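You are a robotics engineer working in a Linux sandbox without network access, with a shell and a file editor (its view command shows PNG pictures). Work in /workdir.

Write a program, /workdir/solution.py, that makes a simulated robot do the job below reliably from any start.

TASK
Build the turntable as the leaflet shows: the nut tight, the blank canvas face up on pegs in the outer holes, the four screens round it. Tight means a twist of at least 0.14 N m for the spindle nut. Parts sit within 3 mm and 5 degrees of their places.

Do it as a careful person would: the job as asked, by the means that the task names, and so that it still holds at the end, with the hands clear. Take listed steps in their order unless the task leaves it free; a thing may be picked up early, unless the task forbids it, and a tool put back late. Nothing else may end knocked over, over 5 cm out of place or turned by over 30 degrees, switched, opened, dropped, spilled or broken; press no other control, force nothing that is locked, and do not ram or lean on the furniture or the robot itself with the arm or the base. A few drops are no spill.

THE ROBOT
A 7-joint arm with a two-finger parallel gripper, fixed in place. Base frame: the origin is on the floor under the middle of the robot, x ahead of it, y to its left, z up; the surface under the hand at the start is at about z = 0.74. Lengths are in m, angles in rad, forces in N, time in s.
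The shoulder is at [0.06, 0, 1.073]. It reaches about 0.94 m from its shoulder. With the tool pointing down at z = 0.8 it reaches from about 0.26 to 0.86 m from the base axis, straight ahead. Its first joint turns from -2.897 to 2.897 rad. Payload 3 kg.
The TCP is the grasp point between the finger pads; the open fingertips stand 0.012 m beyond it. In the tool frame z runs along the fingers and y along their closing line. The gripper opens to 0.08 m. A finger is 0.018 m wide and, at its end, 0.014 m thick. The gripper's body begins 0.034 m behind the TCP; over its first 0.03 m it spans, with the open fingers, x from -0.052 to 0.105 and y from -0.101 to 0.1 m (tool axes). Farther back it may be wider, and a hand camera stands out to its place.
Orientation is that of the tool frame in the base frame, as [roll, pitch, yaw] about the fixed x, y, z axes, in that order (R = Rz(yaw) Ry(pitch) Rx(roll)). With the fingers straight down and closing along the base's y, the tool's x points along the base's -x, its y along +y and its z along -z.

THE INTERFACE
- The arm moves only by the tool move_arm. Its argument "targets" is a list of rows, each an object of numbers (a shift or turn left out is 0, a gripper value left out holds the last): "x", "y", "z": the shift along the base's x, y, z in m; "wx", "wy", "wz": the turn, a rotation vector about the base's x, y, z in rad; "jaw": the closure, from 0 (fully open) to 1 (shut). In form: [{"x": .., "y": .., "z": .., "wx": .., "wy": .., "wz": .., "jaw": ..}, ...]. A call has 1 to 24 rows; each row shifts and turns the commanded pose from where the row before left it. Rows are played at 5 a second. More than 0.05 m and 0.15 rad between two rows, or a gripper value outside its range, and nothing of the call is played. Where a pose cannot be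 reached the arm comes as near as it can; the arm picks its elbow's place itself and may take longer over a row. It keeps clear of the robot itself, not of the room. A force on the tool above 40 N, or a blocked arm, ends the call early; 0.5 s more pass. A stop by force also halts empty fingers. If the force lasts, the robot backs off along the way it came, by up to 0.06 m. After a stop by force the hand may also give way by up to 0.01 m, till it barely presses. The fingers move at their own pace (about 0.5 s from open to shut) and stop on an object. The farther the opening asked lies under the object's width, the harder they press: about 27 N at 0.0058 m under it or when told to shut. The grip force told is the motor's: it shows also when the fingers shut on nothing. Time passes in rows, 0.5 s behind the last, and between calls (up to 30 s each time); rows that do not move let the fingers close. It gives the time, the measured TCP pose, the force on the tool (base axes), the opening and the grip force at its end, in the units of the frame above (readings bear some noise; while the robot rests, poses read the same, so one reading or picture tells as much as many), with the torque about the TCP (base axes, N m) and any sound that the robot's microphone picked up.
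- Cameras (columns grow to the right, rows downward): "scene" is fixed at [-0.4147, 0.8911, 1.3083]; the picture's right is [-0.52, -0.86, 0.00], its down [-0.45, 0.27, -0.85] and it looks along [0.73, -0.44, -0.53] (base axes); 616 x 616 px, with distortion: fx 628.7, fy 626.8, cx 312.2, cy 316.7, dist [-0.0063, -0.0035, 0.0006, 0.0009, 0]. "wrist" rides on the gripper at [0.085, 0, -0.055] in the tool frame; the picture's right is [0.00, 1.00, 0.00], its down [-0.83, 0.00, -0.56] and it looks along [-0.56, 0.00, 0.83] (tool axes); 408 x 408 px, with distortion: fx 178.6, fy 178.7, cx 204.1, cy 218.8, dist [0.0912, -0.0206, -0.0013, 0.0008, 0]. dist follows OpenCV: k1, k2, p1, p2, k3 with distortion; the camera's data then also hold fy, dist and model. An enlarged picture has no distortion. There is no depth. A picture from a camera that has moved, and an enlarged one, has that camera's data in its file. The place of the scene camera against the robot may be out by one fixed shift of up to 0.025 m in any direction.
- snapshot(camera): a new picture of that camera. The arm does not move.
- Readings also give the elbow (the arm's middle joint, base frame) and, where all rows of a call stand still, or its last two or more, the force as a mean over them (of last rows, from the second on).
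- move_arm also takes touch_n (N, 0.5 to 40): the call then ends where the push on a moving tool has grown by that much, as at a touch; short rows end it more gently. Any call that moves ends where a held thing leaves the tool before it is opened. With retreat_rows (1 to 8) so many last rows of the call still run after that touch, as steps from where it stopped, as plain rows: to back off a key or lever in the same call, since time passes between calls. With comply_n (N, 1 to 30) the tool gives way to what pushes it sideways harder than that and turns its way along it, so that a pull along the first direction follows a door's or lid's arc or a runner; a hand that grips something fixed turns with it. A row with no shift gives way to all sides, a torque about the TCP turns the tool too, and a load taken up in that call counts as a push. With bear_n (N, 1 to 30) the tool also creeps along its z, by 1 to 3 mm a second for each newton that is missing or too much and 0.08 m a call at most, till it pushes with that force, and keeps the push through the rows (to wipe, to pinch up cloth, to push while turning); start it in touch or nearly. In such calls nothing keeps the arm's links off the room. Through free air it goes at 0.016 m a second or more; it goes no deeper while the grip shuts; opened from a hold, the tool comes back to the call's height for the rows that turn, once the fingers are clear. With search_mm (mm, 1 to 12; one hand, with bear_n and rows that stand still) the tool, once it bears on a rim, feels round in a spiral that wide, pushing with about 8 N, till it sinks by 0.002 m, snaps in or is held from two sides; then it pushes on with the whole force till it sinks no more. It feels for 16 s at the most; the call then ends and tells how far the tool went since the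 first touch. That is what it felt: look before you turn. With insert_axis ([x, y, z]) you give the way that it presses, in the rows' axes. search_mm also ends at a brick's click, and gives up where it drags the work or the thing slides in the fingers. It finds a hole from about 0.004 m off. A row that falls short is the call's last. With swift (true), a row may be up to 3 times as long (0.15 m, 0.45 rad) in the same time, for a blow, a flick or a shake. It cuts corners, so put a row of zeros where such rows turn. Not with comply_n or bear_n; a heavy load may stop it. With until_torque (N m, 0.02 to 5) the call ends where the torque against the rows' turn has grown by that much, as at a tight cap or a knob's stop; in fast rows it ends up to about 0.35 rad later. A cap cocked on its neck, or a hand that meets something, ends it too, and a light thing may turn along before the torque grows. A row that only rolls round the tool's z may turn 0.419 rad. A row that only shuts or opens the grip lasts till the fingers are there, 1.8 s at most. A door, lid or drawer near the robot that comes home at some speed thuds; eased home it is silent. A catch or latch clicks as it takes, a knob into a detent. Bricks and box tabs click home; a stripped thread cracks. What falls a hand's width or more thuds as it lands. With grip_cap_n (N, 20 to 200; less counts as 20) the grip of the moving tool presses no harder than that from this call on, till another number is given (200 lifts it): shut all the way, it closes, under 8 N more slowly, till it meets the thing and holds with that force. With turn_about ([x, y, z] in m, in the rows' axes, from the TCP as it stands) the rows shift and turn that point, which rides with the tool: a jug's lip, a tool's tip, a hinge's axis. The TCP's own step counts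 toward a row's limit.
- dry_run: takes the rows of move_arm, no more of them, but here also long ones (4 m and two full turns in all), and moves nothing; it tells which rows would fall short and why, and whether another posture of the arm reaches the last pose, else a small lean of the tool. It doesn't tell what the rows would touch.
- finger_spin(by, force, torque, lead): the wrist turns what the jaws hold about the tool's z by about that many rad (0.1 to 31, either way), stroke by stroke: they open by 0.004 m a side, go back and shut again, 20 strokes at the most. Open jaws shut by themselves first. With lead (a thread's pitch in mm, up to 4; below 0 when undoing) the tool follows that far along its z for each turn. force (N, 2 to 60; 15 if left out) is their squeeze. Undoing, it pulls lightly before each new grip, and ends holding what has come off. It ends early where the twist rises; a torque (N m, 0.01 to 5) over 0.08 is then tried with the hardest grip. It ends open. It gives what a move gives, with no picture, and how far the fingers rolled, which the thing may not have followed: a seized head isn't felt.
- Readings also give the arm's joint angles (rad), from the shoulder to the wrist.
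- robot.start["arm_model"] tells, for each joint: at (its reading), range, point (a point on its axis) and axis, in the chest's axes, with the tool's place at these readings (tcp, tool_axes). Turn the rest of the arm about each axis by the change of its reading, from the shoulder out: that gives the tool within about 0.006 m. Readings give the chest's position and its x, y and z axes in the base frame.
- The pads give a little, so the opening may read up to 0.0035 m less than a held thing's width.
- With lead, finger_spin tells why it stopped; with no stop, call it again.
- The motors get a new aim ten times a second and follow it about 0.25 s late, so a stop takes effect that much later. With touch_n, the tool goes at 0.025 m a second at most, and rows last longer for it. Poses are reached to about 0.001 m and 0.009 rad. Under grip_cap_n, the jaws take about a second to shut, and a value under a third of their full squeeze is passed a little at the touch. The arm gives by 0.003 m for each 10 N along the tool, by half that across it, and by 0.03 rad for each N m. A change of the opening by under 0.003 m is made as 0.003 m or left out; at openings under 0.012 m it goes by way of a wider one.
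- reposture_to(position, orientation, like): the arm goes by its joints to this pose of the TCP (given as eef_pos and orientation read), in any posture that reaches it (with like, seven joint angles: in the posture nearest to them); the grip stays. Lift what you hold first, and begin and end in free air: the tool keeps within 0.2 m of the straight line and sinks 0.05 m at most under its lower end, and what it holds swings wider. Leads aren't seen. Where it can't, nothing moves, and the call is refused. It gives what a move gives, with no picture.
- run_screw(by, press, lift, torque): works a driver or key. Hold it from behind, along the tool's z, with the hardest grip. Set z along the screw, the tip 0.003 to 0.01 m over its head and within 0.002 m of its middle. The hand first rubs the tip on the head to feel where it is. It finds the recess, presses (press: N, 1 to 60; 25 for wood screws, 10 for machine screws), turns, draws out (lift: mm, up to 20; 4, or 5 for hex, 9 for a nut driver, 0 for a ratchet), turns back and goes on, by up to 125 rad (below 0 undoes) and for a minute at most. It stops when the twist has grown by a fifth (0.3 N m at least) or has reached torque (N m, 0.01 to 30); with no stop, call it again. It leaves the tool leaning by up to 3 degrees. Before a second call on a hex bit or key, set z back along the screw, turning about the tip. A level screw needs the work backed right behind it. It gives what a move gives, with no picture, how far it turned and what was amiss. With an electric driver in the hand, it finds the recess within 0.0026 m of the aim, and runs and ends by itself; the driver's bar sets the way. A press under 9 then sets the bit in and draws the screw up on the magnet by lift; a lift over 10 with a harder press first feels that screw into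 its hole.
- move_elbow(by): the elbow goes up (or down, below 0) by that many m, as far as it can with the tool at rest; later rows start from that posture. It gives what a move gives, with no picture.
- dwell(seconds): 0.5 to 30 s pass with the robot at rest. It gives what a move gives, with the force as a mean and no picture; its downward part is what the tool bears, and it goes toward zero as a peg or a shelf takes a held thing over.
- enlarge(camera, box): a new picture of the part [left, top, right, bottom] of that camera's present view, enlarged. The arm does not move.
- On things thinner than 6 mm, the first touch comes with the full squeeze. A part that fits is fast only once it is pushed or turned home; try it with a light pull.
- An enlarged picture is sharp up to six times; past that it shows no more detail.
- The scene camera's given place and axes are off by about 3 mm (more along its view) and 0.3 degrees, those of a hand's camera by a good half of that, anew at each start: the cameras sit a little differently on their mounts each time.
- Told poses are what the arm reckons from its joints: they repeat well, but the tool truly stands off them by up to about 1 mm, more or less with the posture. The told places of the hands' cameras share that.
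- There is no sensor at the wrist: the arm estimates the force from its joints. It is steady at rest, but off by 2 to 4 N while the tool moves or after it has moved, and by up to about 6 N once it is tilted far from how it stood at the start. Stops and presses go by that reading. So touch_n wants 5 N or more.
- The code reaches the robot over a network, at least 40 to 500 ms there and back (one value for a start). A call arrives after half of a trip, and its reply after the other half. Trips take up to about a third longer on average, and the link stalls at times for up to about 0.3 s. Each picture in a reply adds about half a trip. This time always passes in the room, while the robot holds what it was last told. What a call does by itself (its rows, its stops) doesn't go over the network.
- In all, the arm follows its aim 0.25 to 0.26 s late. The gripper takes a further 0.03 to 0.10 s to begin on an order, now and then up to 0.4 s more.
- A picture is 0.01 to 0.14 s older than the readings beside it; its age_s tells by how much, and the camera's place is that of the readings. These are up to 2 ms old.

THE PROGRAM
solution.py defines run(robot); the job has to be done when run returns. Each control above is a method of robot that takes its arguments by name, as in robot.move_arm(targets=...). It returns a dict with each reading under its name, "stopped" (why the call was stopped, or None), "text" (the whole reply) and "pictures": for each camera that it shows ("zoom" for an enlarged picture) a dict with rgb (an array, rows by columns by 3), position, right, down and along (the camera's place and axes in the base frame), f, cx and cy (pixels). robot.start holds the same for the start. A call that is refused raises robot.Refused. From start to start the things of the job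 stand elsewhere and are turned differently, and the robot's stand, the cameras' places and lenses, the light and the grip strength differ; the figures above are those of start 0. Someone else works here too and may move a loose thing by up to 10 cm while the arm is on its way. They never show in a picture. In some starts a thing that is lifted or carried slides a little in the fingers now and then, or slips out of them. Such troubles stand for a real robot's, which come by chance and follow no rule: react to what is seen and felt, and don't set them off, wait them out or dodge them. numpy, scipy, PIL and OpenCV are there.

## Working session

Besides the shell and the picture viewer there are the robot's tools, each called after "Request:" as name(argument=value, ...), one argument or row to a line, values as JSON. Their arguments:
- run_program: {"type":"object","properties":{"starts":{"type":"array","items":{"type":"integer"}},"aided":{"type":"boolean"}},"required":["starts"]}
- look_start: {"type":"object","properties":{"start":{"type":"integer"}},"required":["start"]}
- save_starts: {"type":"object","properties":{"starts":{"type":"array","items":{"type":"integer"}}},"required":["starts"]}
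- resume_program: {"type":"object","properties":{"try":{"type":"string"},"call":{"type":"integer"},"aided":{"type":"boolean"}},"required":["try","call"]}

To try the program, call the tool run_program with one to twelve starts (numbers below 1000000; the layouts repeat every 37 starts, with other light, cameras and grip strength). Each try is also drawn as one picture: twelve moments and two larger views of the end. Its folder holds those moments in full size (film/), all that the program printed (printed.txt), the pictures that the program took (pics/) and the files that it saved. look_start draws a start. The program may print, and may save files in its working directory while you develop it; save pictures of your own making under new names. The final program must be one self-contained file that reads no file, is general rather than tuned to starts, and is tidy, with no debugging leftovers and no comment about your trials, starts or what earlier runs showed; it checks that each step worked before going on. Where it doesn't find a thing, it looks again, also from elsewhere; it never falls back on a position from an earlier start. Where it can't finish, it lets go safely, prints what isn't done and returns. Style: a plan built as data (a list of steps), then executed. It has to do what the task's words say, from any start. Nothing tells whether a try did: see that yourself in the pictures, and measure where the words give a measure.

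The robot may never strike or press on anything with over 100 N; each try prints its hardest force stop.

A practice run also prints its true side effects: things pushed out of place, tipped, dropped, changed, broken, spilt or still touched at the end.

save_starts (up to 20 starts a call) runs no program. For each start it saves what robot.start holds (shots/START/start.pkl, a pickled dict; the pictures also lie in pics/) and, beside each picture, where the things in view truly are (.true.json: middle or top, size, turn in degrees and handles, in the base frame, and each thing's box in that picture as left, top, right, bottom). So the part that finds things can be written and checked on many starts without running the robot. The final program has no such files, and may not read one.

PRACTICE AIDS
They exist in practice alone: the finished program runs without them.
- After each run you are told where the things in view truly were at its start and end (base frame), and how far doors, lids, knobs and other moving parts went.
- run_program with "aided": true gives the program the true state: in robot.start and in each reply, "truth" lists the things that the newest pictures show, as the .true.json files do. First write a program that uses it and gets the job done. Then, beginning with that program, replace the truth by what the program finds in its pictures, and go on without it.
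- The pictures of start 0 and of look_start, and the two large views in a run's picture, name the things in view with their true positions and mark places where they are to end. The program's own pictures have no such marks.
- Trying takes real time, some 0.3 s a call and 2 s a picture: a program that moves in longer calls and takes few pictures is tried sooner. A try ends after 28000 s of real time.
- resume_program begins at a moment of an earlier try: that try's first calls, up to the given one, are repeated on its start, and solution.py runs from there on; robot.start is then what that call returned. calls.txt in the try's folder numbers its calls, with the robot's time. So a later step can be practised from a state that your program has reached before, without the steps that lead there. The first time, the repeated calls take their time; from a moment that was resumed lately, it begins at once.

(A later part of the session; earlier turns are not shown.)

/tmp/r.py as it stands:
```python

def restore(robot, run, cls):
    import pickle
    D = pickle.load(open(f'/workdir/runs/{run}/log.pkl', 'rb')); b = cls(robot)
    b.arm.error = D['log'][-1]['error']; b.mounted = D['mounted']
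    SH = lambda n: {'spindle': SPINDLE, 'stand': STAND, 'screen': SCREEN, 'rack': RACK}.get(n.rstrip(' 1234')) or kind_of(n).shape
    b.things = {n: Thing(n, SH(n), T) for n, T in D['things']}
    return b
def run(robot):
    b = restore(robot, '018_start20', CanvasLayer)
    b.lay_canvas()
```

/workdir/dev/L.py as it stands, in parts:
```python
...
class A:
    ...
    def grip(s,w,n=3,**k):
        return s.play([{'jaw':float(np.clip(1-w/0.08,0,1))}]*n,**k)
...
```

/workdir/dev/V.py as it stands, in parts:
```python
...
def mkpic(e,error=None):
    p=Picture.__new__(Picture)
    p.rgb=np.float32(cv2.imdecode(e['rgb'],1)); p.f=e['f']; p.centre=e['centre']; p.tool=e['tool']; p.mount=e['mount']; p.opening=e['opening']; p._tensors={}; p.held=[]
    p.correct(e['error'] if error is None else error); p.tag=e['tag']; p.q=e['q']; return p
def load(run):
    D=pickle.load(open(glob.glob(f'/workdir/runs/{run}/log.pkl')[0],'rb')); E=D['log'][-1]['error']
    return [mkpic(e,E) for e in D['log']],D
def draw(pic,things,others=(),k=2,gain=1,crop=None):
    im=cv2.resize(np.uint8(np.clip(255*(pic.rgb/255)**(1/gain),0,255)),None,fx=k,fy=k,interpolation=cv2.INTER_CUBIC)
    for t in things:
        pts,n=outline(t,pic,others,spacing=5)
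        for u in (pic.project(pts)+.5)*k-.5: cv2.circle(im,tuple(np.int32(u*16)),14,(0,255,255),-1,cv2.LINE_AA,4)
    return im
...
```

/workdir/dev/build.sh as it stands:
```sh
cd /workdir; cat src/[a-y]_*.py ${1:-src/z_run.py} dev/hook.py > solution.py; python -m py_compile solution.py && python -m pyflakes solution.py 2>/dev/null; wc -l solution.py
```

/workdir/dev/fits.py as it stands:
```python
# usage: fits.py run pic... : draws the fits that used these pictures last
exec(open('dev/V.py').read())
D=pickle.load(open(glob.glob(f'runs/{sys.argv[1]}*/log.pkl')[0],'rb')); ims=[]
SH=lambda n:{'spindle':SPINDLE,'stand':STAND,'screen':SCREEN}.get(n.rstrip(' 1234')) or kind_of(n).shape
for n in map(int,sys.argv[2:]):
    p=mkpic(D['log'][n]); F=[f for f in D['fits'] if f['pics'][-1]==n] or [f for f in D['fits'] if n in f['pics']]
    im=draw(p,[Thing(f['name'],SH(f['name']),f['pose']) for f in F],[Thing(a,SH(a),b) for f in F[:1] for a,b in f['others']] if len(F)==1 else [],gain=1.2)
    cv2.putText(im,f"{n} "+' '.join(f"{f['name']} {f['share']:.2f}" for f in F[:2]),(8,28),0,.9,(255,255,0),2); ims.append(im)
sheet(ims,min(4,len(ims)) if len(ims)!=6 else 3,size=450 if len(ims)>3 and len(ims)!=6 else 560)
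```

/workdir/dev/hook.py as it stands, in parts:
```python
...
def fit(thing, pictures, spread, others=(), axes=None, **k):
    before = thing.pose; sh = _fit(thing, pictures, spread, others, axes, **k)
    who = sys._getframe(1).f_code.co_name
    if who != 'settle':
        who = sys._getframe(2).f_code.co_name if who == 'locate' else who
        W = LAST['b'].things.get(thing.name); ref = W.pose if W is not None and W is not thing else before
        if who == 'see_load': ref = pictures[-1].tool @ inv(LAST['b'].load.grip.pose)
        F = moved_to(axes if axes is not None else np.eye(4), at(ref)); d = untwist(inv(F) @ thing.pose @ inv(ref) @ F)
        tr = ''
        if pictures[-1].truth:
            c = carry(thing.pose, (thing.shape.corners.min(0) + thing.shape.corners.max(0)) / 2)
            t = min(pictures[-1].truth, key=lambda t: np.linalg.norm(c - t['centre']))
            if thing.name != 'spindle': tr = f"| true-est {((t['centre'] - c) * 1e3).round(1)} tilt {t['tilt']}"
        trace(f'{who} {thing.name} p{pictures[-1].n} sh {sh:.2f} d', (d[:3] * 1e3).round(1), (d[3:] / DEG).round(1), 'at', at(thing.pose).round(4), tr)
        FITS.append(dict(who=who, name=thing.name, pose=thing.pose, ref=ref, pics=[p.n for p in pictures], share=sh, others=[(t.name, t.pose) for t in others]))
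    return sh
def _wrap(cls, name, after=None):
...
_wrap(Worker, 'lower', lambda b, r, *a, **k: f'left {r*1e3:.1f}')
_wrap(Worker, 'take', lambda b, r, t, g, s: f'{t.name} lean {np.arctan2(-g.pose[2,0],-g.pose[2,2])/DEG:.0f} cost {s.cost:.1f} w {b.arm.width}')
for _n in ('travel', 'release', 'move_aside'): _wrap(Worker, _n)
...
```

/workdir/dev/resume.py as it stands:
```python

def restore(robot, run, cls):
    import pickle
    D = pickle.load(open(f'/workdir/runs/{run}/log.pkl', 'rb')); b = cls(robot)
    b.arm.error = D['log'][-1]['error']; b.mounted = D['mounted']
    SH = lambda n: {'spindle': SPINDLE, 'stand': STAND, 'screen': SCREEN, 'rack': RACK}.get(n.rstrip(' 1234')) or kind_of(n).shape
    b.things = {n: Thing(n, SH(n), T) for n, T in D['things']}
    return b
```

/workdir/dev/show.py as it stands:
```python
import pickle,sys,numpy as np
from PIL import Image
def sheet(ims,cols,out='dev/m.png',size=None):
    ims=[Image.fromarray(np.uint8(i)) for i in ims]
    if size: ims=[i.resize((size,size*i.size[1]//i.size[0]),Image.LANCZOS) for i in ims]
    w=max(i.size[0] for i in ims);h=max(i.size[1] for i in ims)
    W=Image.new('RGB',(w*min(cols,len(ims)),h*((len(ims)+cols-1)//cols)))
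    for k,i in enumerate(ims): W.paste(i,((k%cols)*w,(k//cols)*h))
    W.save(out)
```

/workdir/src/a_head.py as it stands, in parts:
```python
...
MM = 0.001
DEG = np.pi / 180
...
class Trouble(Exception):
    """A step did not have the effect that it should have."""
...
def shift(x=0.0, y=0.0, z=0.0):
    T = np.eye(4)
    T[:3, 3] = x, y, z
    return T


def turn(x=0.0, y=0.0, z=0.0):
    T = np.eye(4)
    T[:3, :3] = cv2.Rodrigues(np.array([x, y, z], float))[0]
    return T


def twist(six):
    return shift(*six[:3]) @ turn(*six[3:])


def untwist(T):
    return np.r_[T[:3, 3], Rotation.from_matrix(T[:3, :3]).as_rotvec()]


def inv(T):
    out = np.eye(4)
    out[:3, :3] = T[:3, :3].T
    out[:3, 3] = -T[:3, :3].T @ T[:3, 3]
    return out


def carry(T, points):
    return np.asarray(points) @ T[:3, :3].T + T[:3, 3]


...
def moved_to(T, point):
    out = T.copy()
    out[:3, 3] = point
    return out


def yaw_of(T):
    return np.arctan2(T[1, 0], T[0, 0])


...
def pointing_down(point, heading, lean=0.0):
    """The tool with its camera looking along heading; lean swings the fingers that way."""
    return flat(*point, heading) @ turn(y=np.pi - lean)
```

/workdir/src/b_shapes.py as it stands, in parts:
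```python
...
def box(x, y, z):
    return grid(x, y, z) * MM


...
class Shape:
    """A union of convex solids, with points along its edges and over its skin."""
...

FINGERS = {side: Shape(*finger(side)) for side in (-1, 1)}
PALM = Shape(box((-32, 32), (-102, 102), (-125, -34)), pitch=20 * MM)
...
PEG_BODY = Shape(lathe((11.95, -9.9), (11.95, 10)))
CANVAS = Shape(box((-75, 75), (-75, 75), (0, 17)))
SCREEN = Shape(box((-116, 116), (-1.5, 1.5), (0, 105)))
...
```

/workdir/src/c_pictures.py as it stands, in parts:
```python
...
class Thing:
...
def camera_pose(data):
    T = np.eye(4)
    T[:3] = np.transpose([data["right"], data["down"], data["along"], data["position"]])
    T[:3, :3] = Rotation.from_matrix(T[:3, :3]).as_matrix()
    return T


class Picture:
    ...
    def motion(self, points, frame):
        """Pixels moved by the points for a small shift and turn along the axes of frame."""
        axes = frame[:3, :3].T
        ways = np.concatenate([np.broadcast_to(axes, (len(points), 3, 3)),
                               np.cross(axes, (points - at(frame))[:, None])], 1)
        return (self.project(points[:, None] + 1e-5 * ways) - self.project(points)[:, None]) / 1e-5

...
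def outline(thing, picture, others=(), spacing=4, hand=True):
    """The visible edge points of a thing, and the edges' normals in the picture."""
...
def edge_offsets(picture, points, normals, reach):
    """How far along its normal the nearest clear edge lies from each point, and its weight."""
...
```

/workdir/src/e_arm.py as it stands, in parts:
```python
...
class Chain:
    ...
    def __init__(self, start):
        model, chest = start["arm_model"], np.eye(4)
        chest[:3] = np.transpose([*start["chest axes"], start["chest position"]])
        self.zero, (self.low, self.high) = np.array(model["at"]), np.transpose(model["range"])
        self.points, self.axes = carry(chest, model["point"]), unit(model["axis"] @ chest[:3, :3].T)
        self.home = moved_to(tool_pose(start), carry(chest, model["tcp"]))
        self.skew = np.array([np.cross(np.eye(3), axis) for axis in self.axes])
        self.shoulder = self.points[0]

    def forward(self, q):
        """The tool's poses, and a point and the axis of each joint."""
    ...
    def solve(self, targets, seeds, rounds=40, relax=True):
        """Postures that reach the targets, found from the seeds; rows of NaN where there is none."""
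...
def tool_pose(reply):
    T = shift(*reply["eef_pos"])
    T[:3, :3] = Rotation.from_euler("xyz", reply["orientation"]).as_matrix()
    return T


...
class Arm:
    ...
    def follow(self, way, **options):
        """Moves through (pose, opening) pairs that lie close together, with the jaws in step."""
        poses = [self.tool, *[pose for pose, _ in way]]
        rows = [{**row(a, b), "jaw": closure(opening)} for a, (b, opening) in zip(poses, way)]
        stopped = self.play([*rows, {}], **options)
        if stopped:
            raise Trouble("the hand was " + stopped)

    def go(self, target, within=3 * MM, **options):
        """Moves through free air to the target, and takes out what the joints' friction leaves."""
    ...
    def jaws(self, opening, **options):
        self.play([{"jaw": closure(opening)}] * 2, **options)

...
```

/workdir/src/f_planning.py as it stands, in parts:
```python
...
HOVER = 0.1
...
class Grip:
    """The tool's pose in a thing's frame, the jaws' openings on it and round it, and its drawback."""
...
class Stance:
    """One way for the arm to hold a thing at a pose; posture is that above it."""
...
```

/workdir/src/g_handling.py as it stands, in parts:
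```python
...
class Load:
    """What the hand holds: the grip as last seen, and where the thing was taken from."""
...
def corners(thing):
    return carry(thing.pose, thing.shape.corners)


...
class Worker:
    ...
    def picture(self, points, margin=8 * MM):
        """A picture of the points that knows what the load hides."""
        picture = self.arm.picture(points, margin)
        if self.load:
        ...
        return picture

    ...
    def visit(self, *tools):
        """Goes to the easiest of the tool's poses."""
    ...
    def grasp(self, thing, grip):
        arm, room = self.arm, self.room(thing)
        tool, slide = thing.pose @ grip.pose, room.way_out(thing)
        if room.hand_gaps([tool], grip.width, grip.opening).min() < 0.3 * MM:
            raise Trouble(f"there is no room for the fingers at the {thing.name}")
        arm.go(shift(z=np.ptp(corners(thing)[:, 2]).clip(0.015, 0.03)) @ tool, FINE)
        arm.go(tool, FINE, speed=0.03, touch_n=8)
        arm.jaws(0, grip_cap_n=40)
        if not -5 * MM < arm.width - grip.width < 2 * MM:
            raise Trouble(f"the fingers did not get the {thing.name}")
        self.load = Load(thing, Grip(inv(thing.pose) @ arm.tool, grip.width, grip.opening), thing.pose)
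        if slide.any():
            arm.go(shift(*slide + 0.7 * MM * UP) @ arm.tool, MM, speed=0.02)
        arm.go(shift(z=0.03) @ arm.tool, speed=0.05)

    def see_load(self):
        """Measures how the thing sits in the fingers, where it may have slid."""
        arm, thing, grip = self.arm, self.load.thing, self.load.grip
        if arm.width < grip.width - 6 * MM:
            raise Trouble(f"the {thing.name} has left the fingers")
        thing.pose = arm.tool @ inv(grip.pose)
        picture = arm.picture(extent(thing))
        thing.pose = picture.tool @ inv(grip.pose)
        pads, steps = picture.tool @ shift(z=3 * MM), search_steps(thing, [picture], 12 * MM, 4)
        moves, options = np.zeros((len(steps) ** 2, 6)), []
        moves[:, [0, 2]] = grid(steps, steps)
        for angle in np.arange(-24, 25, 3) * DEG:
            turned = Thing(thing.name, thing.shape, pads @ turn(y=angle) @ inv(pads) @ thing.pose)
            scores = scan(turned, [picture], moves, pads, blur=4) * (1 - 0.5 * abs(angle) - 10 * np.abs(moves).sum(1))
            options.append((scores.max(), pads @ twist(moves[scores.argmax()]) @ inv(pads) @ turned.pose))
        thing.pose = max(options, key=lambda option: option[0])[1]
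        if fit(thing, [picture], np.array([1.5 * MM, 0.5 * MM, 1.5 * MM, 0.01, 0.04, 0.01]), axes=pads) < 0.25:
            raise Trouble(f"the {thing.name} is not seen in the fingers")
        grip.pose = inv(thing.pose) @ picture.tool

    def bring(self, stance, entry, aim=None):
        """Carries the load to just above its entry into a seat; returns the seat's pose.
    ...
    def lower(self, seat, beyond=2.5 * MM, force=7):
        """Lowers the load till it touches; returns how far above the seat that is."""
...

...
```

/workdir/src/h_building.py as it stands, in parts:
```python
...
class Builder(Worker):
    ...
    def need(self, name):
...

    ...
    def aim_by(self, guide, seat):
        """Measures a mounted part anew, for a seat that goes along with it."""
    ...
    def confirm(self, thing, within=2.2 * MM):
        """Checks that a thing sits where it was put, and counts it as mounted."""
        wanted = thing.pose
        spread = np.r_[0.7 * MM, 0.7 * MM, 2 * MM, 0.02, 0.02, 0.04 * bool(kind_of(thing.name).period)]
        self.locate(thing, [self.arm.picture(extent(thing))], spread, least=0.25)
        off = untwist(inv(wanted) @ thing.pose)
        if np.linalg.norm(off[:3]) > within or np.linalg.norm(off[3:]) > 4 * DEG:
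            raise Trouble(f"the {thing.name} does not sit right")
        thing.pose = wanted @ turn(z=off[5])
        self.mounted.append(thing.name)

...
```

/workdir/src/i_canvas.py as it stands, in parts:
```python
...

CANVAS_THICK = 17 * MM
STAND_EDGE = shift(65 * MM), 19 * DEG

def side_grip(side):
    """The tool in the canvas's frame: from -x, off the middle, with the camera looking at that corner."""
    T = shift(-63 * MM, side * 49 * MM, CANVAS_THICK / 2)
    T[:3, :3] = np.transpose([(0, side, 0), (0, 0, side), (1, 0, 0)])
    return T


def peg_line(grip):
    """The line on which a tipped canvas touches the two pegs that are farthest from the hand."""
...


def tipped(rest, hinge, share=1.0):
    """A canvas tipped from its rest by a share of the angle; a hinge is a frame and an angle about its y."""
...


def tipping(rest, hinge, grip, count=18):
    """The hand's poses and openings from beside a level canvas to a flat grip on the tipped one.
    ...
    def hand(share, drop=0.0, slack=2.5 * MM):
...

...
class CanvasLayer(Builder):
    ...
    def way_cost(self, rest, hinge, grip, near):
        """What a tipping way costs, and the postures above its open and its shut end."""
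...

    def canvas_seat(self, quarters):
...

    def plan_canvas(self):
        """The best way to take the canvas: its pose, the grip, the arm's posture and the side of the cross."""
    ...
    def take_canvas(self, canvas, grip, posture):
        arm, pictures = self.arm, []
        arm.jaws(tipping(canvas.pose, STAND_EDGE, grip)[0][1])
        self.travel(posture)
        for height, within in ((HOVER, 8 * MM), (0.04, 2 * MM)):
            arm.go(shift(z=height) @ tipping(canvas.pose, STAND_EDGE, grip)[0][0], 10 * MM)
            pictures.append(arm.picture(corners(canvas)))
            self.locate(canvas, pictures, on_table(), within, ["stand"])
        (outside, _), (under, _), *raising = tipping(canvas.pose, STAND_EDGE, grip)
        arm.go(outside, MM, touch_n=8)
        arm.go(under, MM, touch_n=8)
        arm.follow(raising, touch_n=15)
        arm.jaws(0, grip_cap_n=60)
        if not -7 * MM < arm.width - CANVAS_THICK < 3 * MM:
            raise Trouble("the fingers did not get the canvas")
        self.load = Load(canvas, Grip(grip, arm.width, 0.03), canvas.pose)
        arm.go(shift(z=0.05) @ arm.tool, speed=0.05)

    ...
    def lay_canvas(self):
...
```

```bash
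cd /workdir && python - <<'E'
exec(open('dev/V.py').read())
for s in (0,20):
    st=pickle.load(open(f'shots/{s}/start.pkl','rb')); m=st['arm_model']; print({k:m[k] for k in ('at','tcp','tool_axes')}); print(tool_pose(st), st['chest axes'])
E
```

```text
{'at': [0.65118, -0.28152, 0.00279, 2.49722, -0.0007, 0.92625, 0.65397], 'tcp': [0.406, 0.2651, -0.0455], 'tool_axes': [[-1.0, -0.0004, -0.0005], [-0.0004, 1.0, -0.0013], [0.0005, -0.0013, -1.0]]}
[[-1.      0.0006 -0.      0.4059]
 [ 0.0006  1.     -0.0016  0.2651]
 [-0.     -0.0016 -1.      1.0274]
 [ 0.      0.      0.      1.    ]] [[1.0, 0.0, 0.0], [0.0, 1.0, 0.0], [0.0, 0.0, 1.0]]
{'at': [1.27182, -0.4283, 0.02601, 2.69165, 0.01361, 0.87842, 1.28666], 'tcp': [0.1627, 0.3659, -0.067], 'tool_axes': [[-1.0, 0.0, -0.0002], [0.0, 1.0, -0.0002], [0.0002, -0.0002, -1.0]]}
[[-1.     -0.0006 -0.      0.1628]
 [-0.0006  1.      0.0006  0.366 ]
 [ 0.      0.0006 -1.      1.006 ]
 [ 0.      0.      0.      1.    ]] [[1.0, 0.0, 0.0], [0.0, 1.0, 0.0], [0.0, 0.0, 1.0]]
```

```bash
cd /workdir && python - <<'E'
def sub(f,a,b,n=1):
    s=open(f).read(); assert s.count(a)>=1,(f,a); open(f,'w').write(s.replace(a,b) if n==0 else s.replace(a,b,n))
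sub('src/e_arm.py','''        model, chest = start["arm_model"], np.eye(4)
        chest[:3] = np.transpose([*start["chest axes"], start["chest position"]])
''','''        model, chest = start["arm_model"], from_axes(*start["chest axes"], start["chest position"])
''')
sub('src/e_arm.py','moved_to(tool_pose(start), carry(chest, model["tcp"]))','chest @ from_axes(*model["tool_axes"], model["tcp"])')
sub('src/c_pictures.py','''    T = np.eye(4)
    T[:3] = np.transpose([data["right"], data["down"], data["along"], data["position"]])
    T[:3, :3] = Rotation.from_matrix(T[:3, :3]).as_matrix()
    return T
''','''    return from_axes(data["right"], data["down"], data["along"], data["position"])
''')
sub('src/a_head.py','''def twist(six):''','''def from_axes(x, y, z, origin):
    T = shift(*origin)
    T[:3, :3] = Rotation.from_matrix(np.transpose([x, y, z])).as_matrix()
    return T


def twist(six):''')
sub('src/i_canvas.py','''    T = shift(-63 * MM, side * 49 * MM, CANVAS_THICK / 2)
    T[:3, :3] = np.transpose([(0, side, 0), (0, 0, side), (1, 0, 0)])
    return T
''','''    return from_axes((0, side, 0), (0, 0, side), (1, 0, 0), (-63 * MM, side * 49 * MM, CANVAS_THICK / 2))
''')
E
cat dev/resume.py - > /tmp/r.py <<'E'
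def run(robot):
    b = restore(robot, '018_start20', CanvasLayer)
    print(untwist(inv(b.arm.chain.forward(b.arm.joints)[0][0]) @ b.arm.tool))
    b.lay_canvas()
E
sh dev/build.sh /tmp/r.py
```

```text
1567 solution.py
```

Request:
resume_program(
  try="018_start20",
  call=401,
  aided=true,
)

```text
start 20: the program ran to its end; ended at 747 s after 42 calls; force stops 0; side effects: none; picture: runs/020_start20/film.png
truly, at the start (base frame, m): turntable base middle [0.273, 0.405, 0.776], turned -45.0 degrees; slide ring middle [0.41, 0.265, 0.746], turned -64.0 degrees; hub middle [0.672, 0.39, 0.756], turned 34.0 degrees; yellow arm middle [0.456, 0.154, 0.747], turned 52.0 degrees; orange arm middle [0.65, 0.067, 0.747], turned -129.0 degrees; brass collar middle [0.509, 0.116, 0.744], turned -138.0 degrees; canvas peg middle [0.345, 0.147, 0.763], turned -21.0 degrees; canvas peg middle [0.586, 0.447, 0.763], turned -16.0 degrees; canvas peg middle [0.495, -0.003, 0.763], turned -29.0 degrees; canvas peg middle [0.71, 0.226, 0.763], turned -43.0 degrees; blank canvas middle [0.108, 0.596, 0.798], turned -45.0 degrees; splash screen middle [-0.043, 0.747, 0.799], turned 45.0 degrees; splash screen middle [-0.02, 0.725, 0.799], turned 45.0 degrees; splash screen middle [0.004, 0.701, 0.799], turned 45.0 degrees; splash screen middle [0.025, 0.68, 0.799], turned 45.0 degrees; spindle nut middle [0.528, 0.042, 0.748], turned -176.0 degrees
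truly, at the end (base frame, m): turntable base middle [0.272, 0.404, 0.776], turned -45.0 degrees; slide ring middle [0.272, 0.404, 0.76], turned -62.0 degrees; hub middle [0.272, 0.404, 0.782], turned -51.0 degrees; yellow arm middle [0.272, 0.404, 0.787], turned 128.0 degrees; orange arm middle [0.272, 0.404, 0.787], turned -142.0 degrees; canvas peg middle [0.222, 0.467, 0.804], turned -45.0 degrees; canvas peg middle [0.209, 0.354, 0.804], turned 22.0 degrees; canvas peg middle [0.321, 0.341, 0.805], turned 99.0 degrees; canvas peg middle [0.334, 0.453, 0.805], turned -6.0 degrees; blank canvas middle [0.255, 0.404, 0.824], turned -138.0 degrees; splash screen middle [-0.043, 0.747, 0.799], turned 45.0 degrees; splash screen middle [-0.02, 0.725, 0.799], turned 45.0 degrees; splash screen middle [0.004, 0.701, 0.799], turned 45.0 degrees; splash screen middle [0.025, 0.68, 0.799], turned 45.0 degrees; leaflet middle [0.437, 0.748, 0.873], turned -44.0 degrees
[-0.     -0.0002  0.0003  0.      0.     -0.0012]
```

```bash
cd /workdir && cut -c1-220 runs/020_start20/trace.txt; python dev/fits.py 020_start20 0 1 2 3 4 5 16 17
```

```text
 699.8 c5 take_canvas canvas p0 sh 0.88 d [-0.4 -0.4  0.3] [0.  0.  0.1] at [0.1077 0.5959 0.7889] | true-est [0.3 0.1 0.6] tilt 0
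 701.8 c7 take_canvas canvas p1 sh 0.86 d [ 0.1 -0.   0.2] [-0.  0. -0.] at [0.1078 0.5959 0.7891] | true-est [0.2 0.1 0.4] tilt 0
 715.7 c16 see_canvas canvas p5 sh 0.48 d [-11.1   2.6  15.4] [-0.4  8.2 -0.2] at [0.1128 0.6159 0.8531] | true-est [ -3.8 -17.9   7.9] tilt 19
 723.9 c24 see_canvas canvas p9 sh 0.59 d [-1.7 -0.8  2.5] [-0.2  1.1  0.8] at [0.2795 0.4028 0.8953] | true-est [-20.5   3.3   9.7] tilt 21
 727.2 c30 see_canvas canvas p14 sh 0.56 d [-4.4  4.   8.8] [-0.9  3.1 -3.2] at [0.2843 0.4007 0.8548] | true-est [-29.7   4.1  16.4] tilt 21
 735.9 c36     move_arm {'stopped': 'stopped in row 5: the force on the tool changed by as much a'} tcp [0.1747 0.3971 0.8858] F [-3.6, 0.7, 2.0] w 0.0116
 735.9 c36 lower left 1.5
 746.1 c42 confirm canvas p17 sh 0.31 d [-0.3  0.3  0.6] [-0.6 -0.6  1.1] at [0.2721 0.4034 0.815 ] | true-est [  0.    0.5 -11.5] tilt 0
 746.1 c42 cpu 1.3264467
```

View /workdir/dev/m.png

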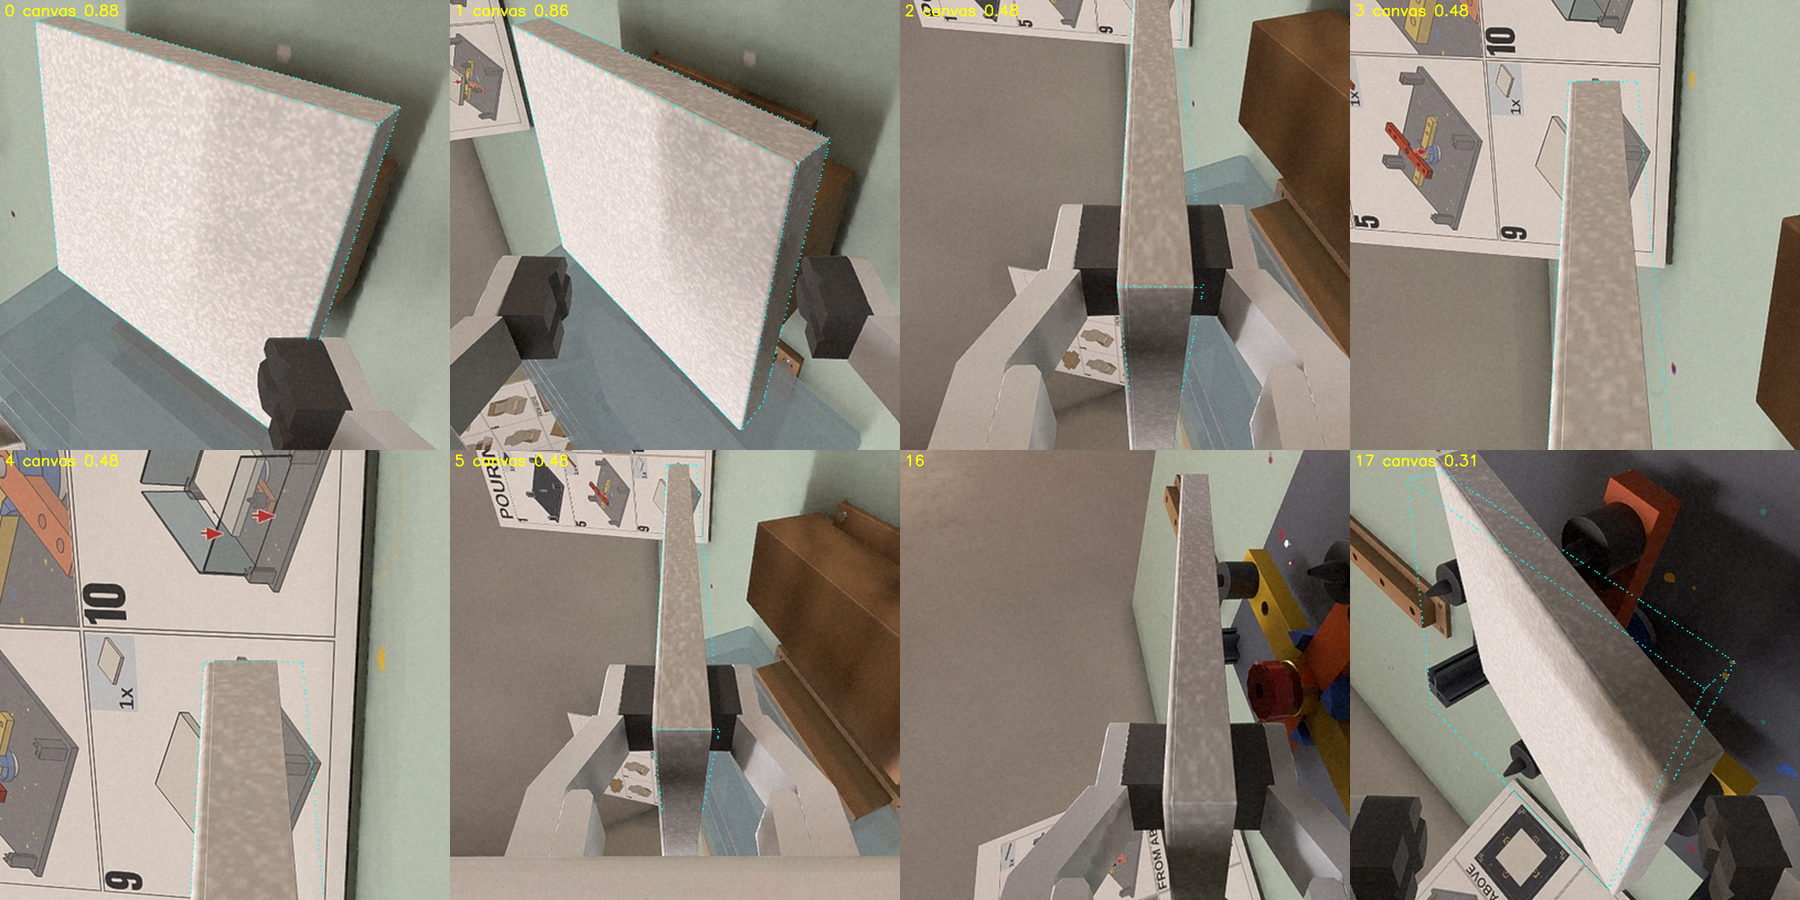

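```bash
cd /workdir && cat > /tmp/c.py <<'E'
exec(open('dev/V.py').read())
print([t for t in json.load(open('shots/20/pics/000_scene.true.json'))['things'] if 'blank' in t['name']])
D=pickle.load(open('runs/020_start20/log.pkl','rb')); F=D['fits']
for n in (1,2,6,16,17): print(n,[t for t in D['log'][n]['truth'] if 'blank' in t['name']], D['log'][n]['opening'])
p=mkpic(D['log'][1]); im=draw(p,[Thing('c',CANVAS,F[1]['pose'])],k=4)[100:1000,700:1600]
p=mkpic(D['log'][2]); im2=draw(p,[Thing('c',CANVAS,F[2]['ref']),*p.hand()[1:]],k=2.2)
sheet([im,im2],2)
E
python /tmp/c.py
```

```text
[{'name': 'blank canvas', 'centre': [0.108, 0.596, 0.798], 'size': [0.15, 0.15, 0.017], 'yaw': -45.0, 'tilt': 0, 'foot_top_z': [0.79, 0.807], 'box': [184, 208, 277, 257]}]
1 [{'name': 'blank canvas', 'centre': [0.108, 0.596, 0.798], 'size': [0.15, 0.15, 0.017], 'yaw': -45.0, 'tilt': 0, 'foot_top_z': [0.79, 0.807]}] 0.0586
2 [{'name': 'blank canvas', 'centre': [0.111, 0.6, 0.869], 'size': [0.15, 0.15, 0.017], 'yaw': -48.0, 'tilt': 19, 'foot_top_z': [0.836, 0.903]}] 0.0116
6 [{'name': 'blank canvas', 'centre': [0.262, 0.406, 0.913], 'size': [0.15, 0.15, 0.017], 'yaw': -128.0, 'tilt': 21, 'foot_top_z': [0.867, 0.958]}] 0.0116
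16 [{'name': 'blank canvas', 'centre': [0.249, 0.405, 0.861], 'size': [0.15, 0.15, 0.017], 'yaw': -124.0, 'tilt': 19, 'foot_top_z': [0.82, 0.902]}] 0.0116
17 [{'name': 'blank canvas', 'centre': [0.255, 0.404, 0.824], 'size': [0.15, 0.15, 0.017], 'yaw': -138.0, 'tilt': 18, 'foot_top_z': [0.784, 0.865]}] 0.0586
```

View /workdir/dev/m.png

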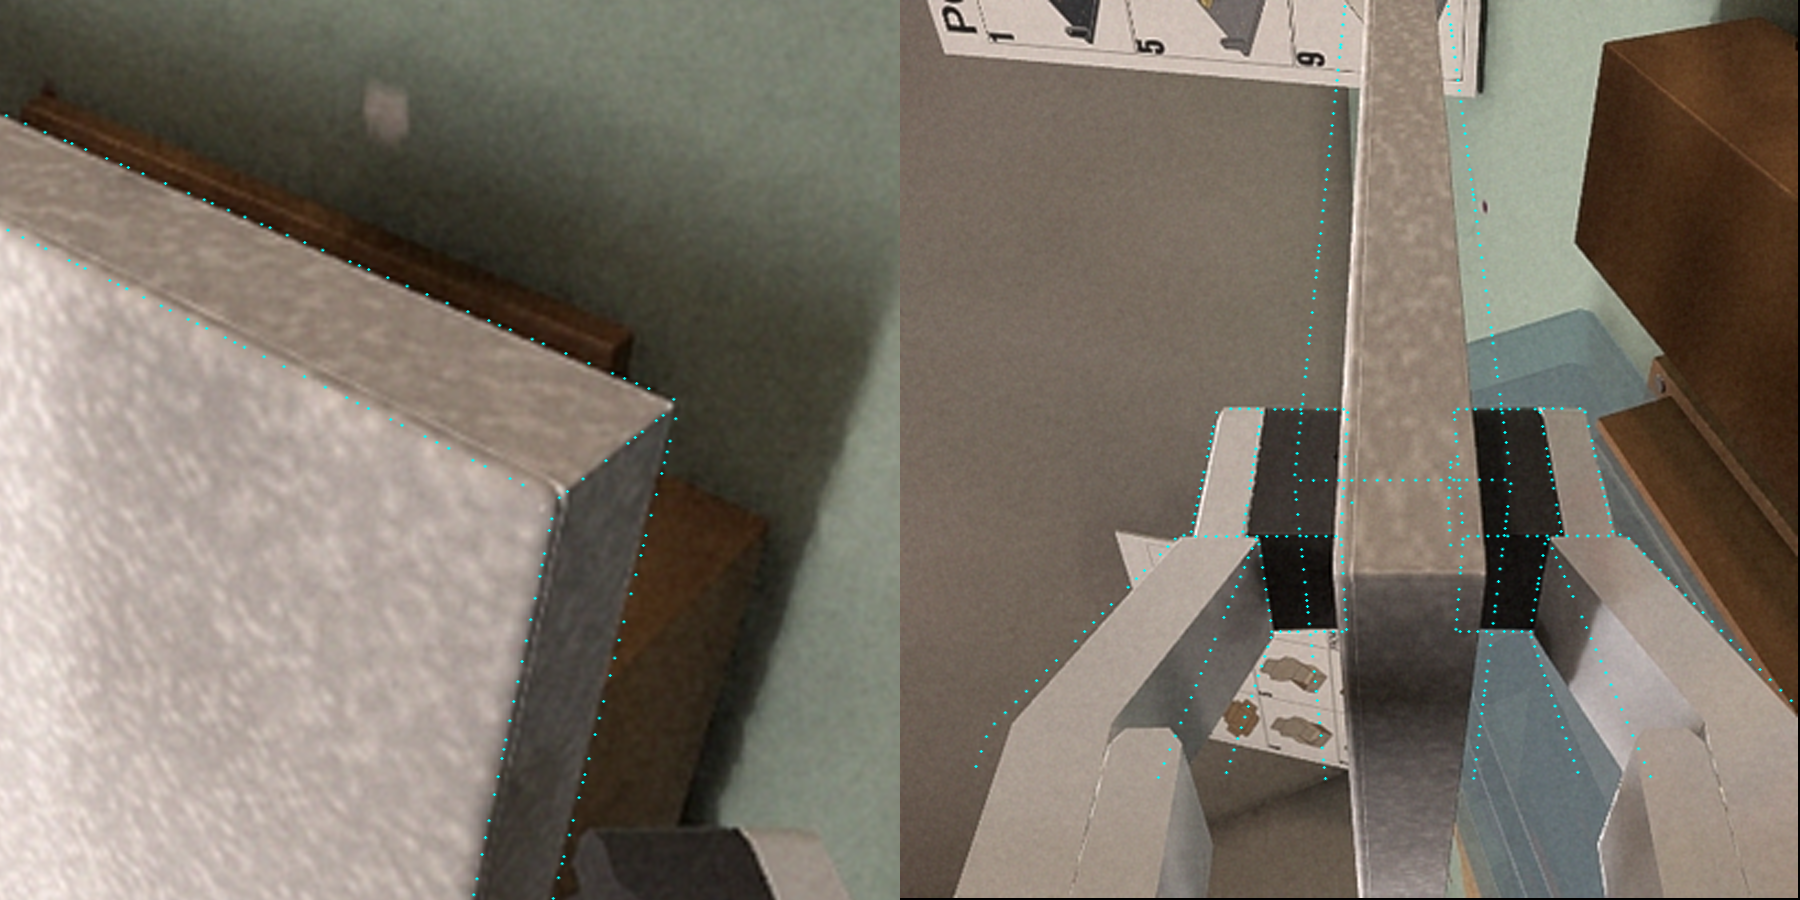

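```bash
cd /workdir && cat > /tmp/c.py <<'E'
exec(open('dev/V.py').read())
D=pickle.load(open('runs/020_start20/log.pkl','rb')); F=D['fits']
def slab(thick): return Shape(box((-75, 75), (-75, 75), 8.5 + np.array([-500, 500]) * thick))
def fit_slab(pose,thick,pictures,spread,reaches):
    strayed=np.zeros(7)
    for reach in reaches:
        canvas=Thing('c',slab(thick),pose); frame=pose@shift(-.063,-.049,.0085); found=[]
        for p in pictures:
            points,normals=outline(canvas,p)
            rows=(p.motion(points,frame)*normals[:,None]).sum(2)
            found.append((np.c_[rows,rows[:,2]*carry(inv(frame),points)[:,2]/thick],*edge_offsets(p,points,normals,reach)))
        rows,offsets,weights=map(np.concatenate,zip(*found))
        step=solve(rows,offsets,weights,spread,strayed,reach/2); strayed+=step
        pose=frame@twist(step[:6])@inv(frame)@pose; thick+=step[6]
    return pose,thick,np.mean(weights*(np.abs(offsets-rows@step)<1.5))
ims=[]
for n in (2,6,11):
  for sel in ((0,1,2,3),(3,),(0,2)):
   for ts in (1*MM,1e-7):
    P=[mkpic(D['log'][n+k]) for k in sel]; T=P[0].tool; pose=T@inv(side_grip(-1)); t0=time.time()
    pose,t,sh=fit_slab(pose,.0118,P,np.array([4*MM,4*MM,1*MM,.05,.05,.08,ts]),(40,30,20,12,8,5,3,2,2))
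    tr=[t for t in D['log'][n]['truth'] if 'blank' in t['name']][0]
    print(n,sel,f't {t*1e3:.2f} sh {sh:.2f}',(untwist(inv(side_grip(-1))@inv(pose)@T@np.eye(4))*np.r_[[1e3]*3,[1/DEG]*3]).round(1),'true-est',((tr['centre']-carry(pose,(0,0,.0085)))*1e3).round(1),f'{time.time()-t0:.1f}s')
    if n==2 and len(sel)==4 and ts>1e-4: ims=[draw(p,[Thing('c',slab(t),pose)]) for p in P]
sheet(ims,4,size=500)
E
python /tmp/c.py
```

```text
2 (0, 1, 2, 3) t 11.14 sh 0.84 [-0.1 -0.3  5.8 -0.  -2.7 -0. ] true-est [-1.1  4.3 -0.3] 0.1s
2 (0, 1, 2, 3) t 11.80 sh 0.75 [ 3.6 -0.5  3.3  0.1 -4.   0.4] true-est [-1.9  0.2  1.5] 0.1s
2 (3,) t 11.76 sh 0.87 [ 3.3 -0.4  4.3  0.1 -2.4 -0. ] true-est [0.6 0.7 0.3] 0.1s
2 (3,) t 11.80 sh 0.86 [ 3.5 -0.4  4.2  0.1 -2.5  0. ] true-est [0.5 0.5 0.4] 0.1s
2 (0, 2) t 11.81 sh 0.85 [ 3.3 -0.4  3.7 -0.  -2.3  0.1] true-est [0.3 0.4 0.4] 0.1s
2 (0, 2) t 11.80 sh 0.85 [ 3.2 -0.4  3.8 -0.  -2.3  0.1] true-est [0.3 0.4 0.4] 0.1s
6 (0, 1, 2, 3) t 11.90 sh 0.88 [ 4.  -0.4  3.4  0.  -2.6  0.1] true-est [0.  0.1 1.2] 0.1s
6 (0, 1, 2, 3) t 11.80 sh 0.88 [ 3.4 -0.4  3.8  0.  -2.4  0.1] true-est [ 0.7 -0.   1. ] 0.1s
6 (3,) t 11.91 sh 0.80 [ 3.7 -0.5  3.3  0.  -2.4  0.1] true-est [0.2 0.2 1.3] 0.1s
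6 (3,) t 11.80 sh 0.84 [ 3.2 -0.4  3.7 -0.  -2.3  0.1] true-est [0.7 0.1 1. ] 0.1s
6 (0, 2) t 11.82 sh 0.88 [ 3.7 -0.4  3.7  0.  -2.5  0.1] true-est [0.4 0.  1.1] 0.1s
6 (0, 2) t 11.80 sh 0.88 [ 3.6 -0.4  3.7  0.  -2.5  0.1] true-est [ 0.5 -0.   1. ] 0.1s
11 (0, 1, 2, 3) t 11.96 sh 0.87 [ 4.4 -0.4  3.2  0.  -2.7  0.1] true-est [-1.  -0.7  0.9] 0.1s
11 (0, 1, 2, 3) t 11.80 sh 0.87 [ 3.4 -0.3  3.9  0.  -2.4  0.1] true-est [ 0.  -0.8  0.4] 0.1s
11 (3,) t 11.88 sh 0.82 [ 3.7 -0.4  3.5  0.  -2.5  0.1] true-est [-0.4 -0.6  0.6] 0.1s
11 (3,) t 11.80 sh 0.78 [ 3.2 -0.4  3.6  0.1 -2.6  0.1] true-est [-0.  -0.2  0.5] 0.1s
11 (0, 2) t 11.95 sh 0.86 [ 4.3 -0.4  3.3 -0.  -2.7  0. ] true-est [-1.  -0.7  0.8] 0.1s
11 (0, 2) t 11.80 sh 0.87 [ 3.4 -0.4  3.9 -0.  -2.4 -0. ] true-est [-0.  -0.8  0.4] 0.1s
```

View /workdir/dev/m.png

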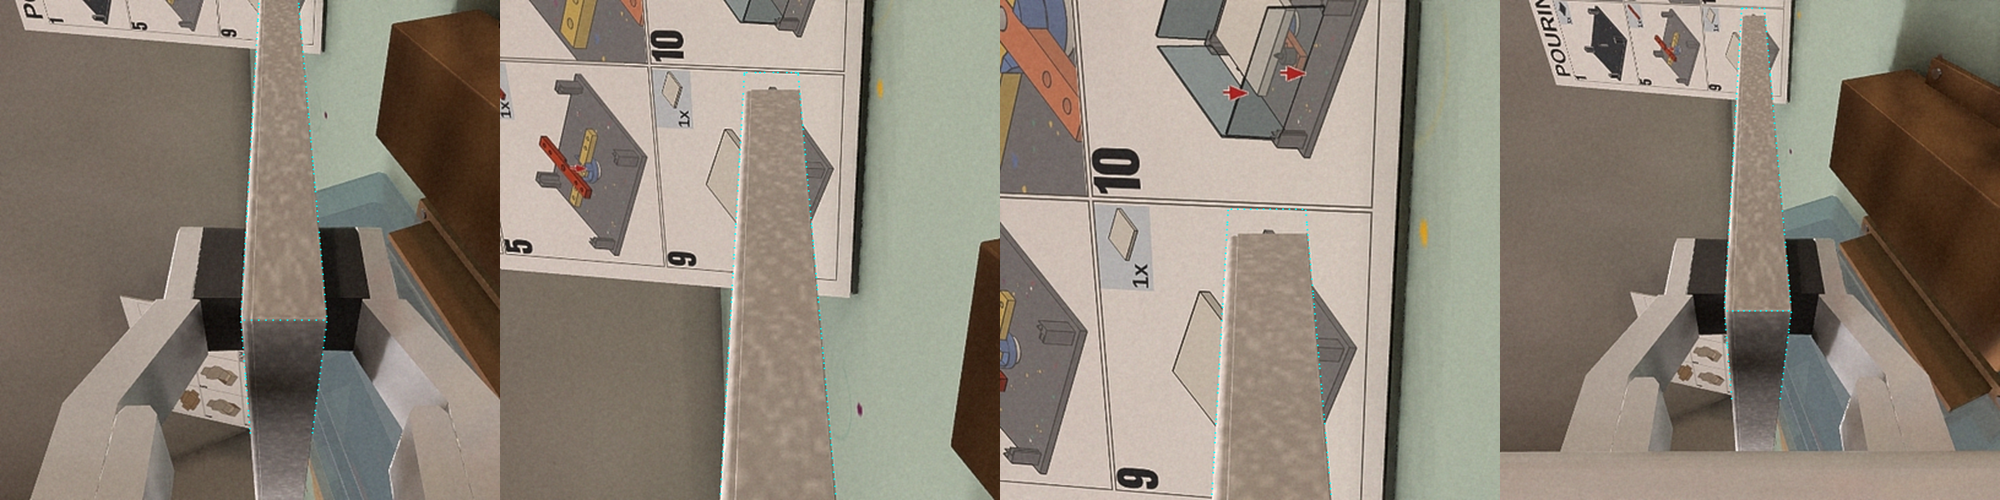

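```bash
cd /workdir && python - <<'E'
s=open('src/i_canvas.py').read()
a=s.index('        arm.jaws(0, grip_cap_n=60)')
s=s[:a]+'''        arm.jaws(0, grip_cap_n=40)
        if not CANVAS_THICK / 2 < arm.width < CANVAS_THICK + 3 * MM:
            raise Trouble("the fingers did not get the canvas")
        self.load = Load(canvas, Grip(grip, arm.width, 0.02), canvas.pose)
        arm.go(shift(z=0.05) @ arm.tool, speed=0.05)

    def level_canvas(self, seat, hinge):
        """Sets the tipped canvas on its hinge line, lets it down and draws the fingers out."""
        arm, load = self.arm, self.load
        if self.lower(seat, 0, force=6) > 5 * MM:
            raise Trouble("the canvas is held up")
        rest = seat @ inv(tipped(np.eye(4), hinge))
        (outside, _), *way = tipping(rest, hinge, load.grip.pose)
        load.thing.pose, self.load = rest, None
        arm.follow(way[::-1], touch_n=15)
        arm.go(outside, touch_n=8)
        arm.go(shift(z=0.07) @ arm.tool)

    def lay_canvas(self):
        arm, canvas = self.arm, self.need("canvas")
        canvas.pose, grip, posture, quarters = self.plan_canvas()
        self.take_canvas(canvas, grip, posture)
        rest, hinge = self.canvas_seat(quarters), peg_line(grip)
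        seat, posture = tipped(rest, hinge), self.way_cost(rest, hinge, grip, arm.joints)[1]
        stance = Stance(0, seat, arm.chain.solve(shift(z=HOVER) @ seat @ grip, posture)[0], 0)
        guide = self.things[("orange arm", "yellow arm")[quarters % 2]]
        self.level_canvas(self.bring(stance, 16 * MM, self.aim_by(guide, seat)), hinge)
        self.confirm(canvas)
'''
open('src/i_canvas.py','w').write(s)
def sub(f,a,b,n=1):
    s=open(f).read(); assert s.count(a)>=1,(f,a); open(f,'w').write(s.replace(a,b) if n==0 else s.replace(a,b,n))
sub('src/b_shapes.py','''CANVAS = Shape(box((-75, 75), (-75, 75), (0, 17)))''','''CANVAS_THICK = 17 * MM
CANVAS = slab(CANVAS_THICK)''')
sub('src/b_shapes.py','''FINGERS = {''','''def slab(thickness):
    """The canvas, which gets thinner in a grip."""
    return Shape(box((-75, 75), (-75, 75), 8.5 + np.array([-0.5, 0.5]) * thickness / MM))


FINGERS = {''')
sub('src/i_canvas.py','CANVAS_THICK = 17 * MM\n','')
sub('src/g_handling.py','''        thing.pose = arm.tool @ inv(grip.pose)
        picture''','''        shape = slab(arm.width + 0.25 * MM) if thing.shape is CANVAS else thing.shape
        thing = Thing(thing.name, shape, arm.tool @ inv(grip.pose))
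        picture''')
sub('src/h_building.py','spread, least=0.25)','spread, least=0.38)')
sub('dev/hook.py',"""w {b.arm.width}')""","""w {b.arm.width} F {b.arm.reply["finger_force"]}')
_wrap(CanvasLayer, 'take_canvas', lambda b, *a: f'w {b.arm.width} F {b.arm.reply["finger_force"]}')""")
sub('dev/hook.py',"""FITS.append(dict(who=who, name=thing.name,""","""FITS.append(dict(who=who, solids=thing.shape.solids if thing.name == 'canvas' else None, name=thing.name,""")
sub('dev/fits.py',"[Thing(f['name'],SH(f['name']),f['pose']) for f in F]","[Thing(f['name'],Shape(*f['solids']) if f.get('solids') else SH(f['name']),f['pose']) for f in F]")
E
cat dev/resume.py - > /tmp/r.py <<'E'
def run(robot):
    b = restore(robot, '018_start20', CanvasLayer)
    b.lay_canvas()
    rack = b.things['rack']; arm = b.arm
    for h, x, y in ((.2, 0, 0), (.2, -.045, -.0475), (.15, -.045, -.0475)):
        b.visit(*[pointing_down(carry(rack.pose @ turn(z=a), (-x, y * np.cos(a), h)), yaw_of(rack.pose) + a + np.pi) for a in (0, np.pi)])
        arm.picture(corners(rack)); arm.picture(carry(arm.tool, (.07, 0, h - .105)), .06)
E
sh dev/build.sh /tmp/r.py
```

```text
1568 solution.py
```

Request:
resume_program(
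  try="018_start20",
  call=401,
  aided=true,
)

```text
start 20: the program ran to its end; ended at 749 s after 40 calls; force stops 0; side effects: none; picture: runs/021_start20/film.png
truly, at the start (base frame, m): turntable base middle [0.273, 0.405, 0.776], turned -45.0 degrees; slide ring middle [0.41, 0.265, 0.746], turned -64.0 degrees; hub middle [0.672, 0.39, 0.756], turned 34.0 degrees; yellow arm middle [0.456, 0.154, 0.747], turned 52.0 degrees; orange arm middle [0.65, 0.067, 0.747], turned -129.0 degrees; brass collar middle [0.509, 0.116, 0.744], turned -138.0 degrees; canvas peg middle [0.345, 0.147, 0.763], turned -21.0 degrees; canvas peg middle [0.586, 0.447, 0.763], turned -16.0 degrees; canvas peg middle [0.495, -0.003, 0.763], turned -29.0 degrees; canvas peg middle [0.71, 0.226, 0.763], turned -43.0 degrees; blank canvas middle [0.108, 0.596, 0.798], turned -45.0 degrees; splash screen middle [-0.043, 0.747, 0.799], turned 45.0 degrees; splash screen middle [-0.02, 0.725, 0.799], turned 45.0 degrees; splash screen middle [0.004, 0.701, 0.799], turned 45.0 degrees; splash screen middle [0.025, 0.68, 0.799], turned 45.0 degrees; spindle nut middle [0.528, 0.042, 0.748], turned -176.0 degrees
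truly, at the end (base frame, m): turntable base middle [0.272, 0.404, 0.776], turned -45.0 degrees; slide ring middle [0.272, 0.404, 0.76], turned -61.0 degrees; hub middle [0.272, 0.404, 0.782], turned -46.0 degrees; yellow arm middle [0.272, 0.404, 0.787], turned 134.0 degrees; orange arm middle [0.272, 0.404, 0.787], turned -135.0 degrees; canvas peg middle [0.215, 0.348, 0.804], turned 28.0 degrees; canvas peg middle [0.328, 0.346, 0.804], turned 105.0 degrees; blank canvas middle [0.275, 0.404, 0.822], turned -133.0 degrees; splash screen middle [-0.043, 0.747, 0.799], turned 45.0 degrees; splash screen middle [-0.02, 0.725, 0.799], turned 45.0 degrees; splash screen middle [0.004, 0.701, 0.799], turned 45.0 degrees; splash screen middle [0.025, 0.68, 0.799], turned 45.0 degrees
```

```bash
cd /workdir && cut -c1-220 runs/021_start20/trace.txt; python dev/fits.py 021_start20 2 3 5 6 7 8 9 12
```

```text
 699.8 c5 take_canvas canvas p0 sh 0.88 d [-0.4 -0.4  0.3] [0.  0.  0.1] at [0.1077 0.5959 0.7889] | true-est [0.3 0.1 0.6] tilt 0
 701.8 c7 take_canvas canvas p1 sh 0.86 d [ 0.1 -0.   0.2] [-0.  0. -0.] at [0.1078 0.5959 0.7891] | true-est [0.2 0.1 0.4] tilt 0
 715.1 c12 take_canvas w 0.0116 F 40.9
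 720.3 c16 see_load canvas p2 sh 0.83 d [2.2 0.1 1.1] [0.  4.9 0.2] at [0.2753 0.4013 0.8924] | true-est [-0.3  3.8  0.7] tilt 21
 720.3 c17 aim orange arm p3 sh 0.70 d [ 0.1  1.1 -0.4] [-0.  -0.   0.1] at [0.2721 0.4041 0.78  ] | true-est [-0.1 -0.1  0. ] tilt 0
 722.6 c19 see_load canvas p4 sh 0.71 d [-1.3  0.  -5.1] [-0.  -0.5  0. ] at [0.2737 0.4087 0.8622] | true-est [ 2.2 -0.6 -0.2] tilt 21
 722.6 c20 aim orange arm p5 sh 0.68 d [ 0.1 -0.1 -0.5] [ 0. -0.  0.] at [0.2722 0.404  0.7794] | true-est [-0.2  0.   0.6] tilt 0
 728.9 c24 lower left 0.2
 737.5 c28 confirm canvas p6 sh 0.73 d [-0.4  2.   0.6] [-0.8 -0.4  2.5] at [0.2722 0.406  0.814 ] | true-est [ 2.8 -2.2 -0.5] tilt 0
 747.8 c40 cpu 1.549274859
```

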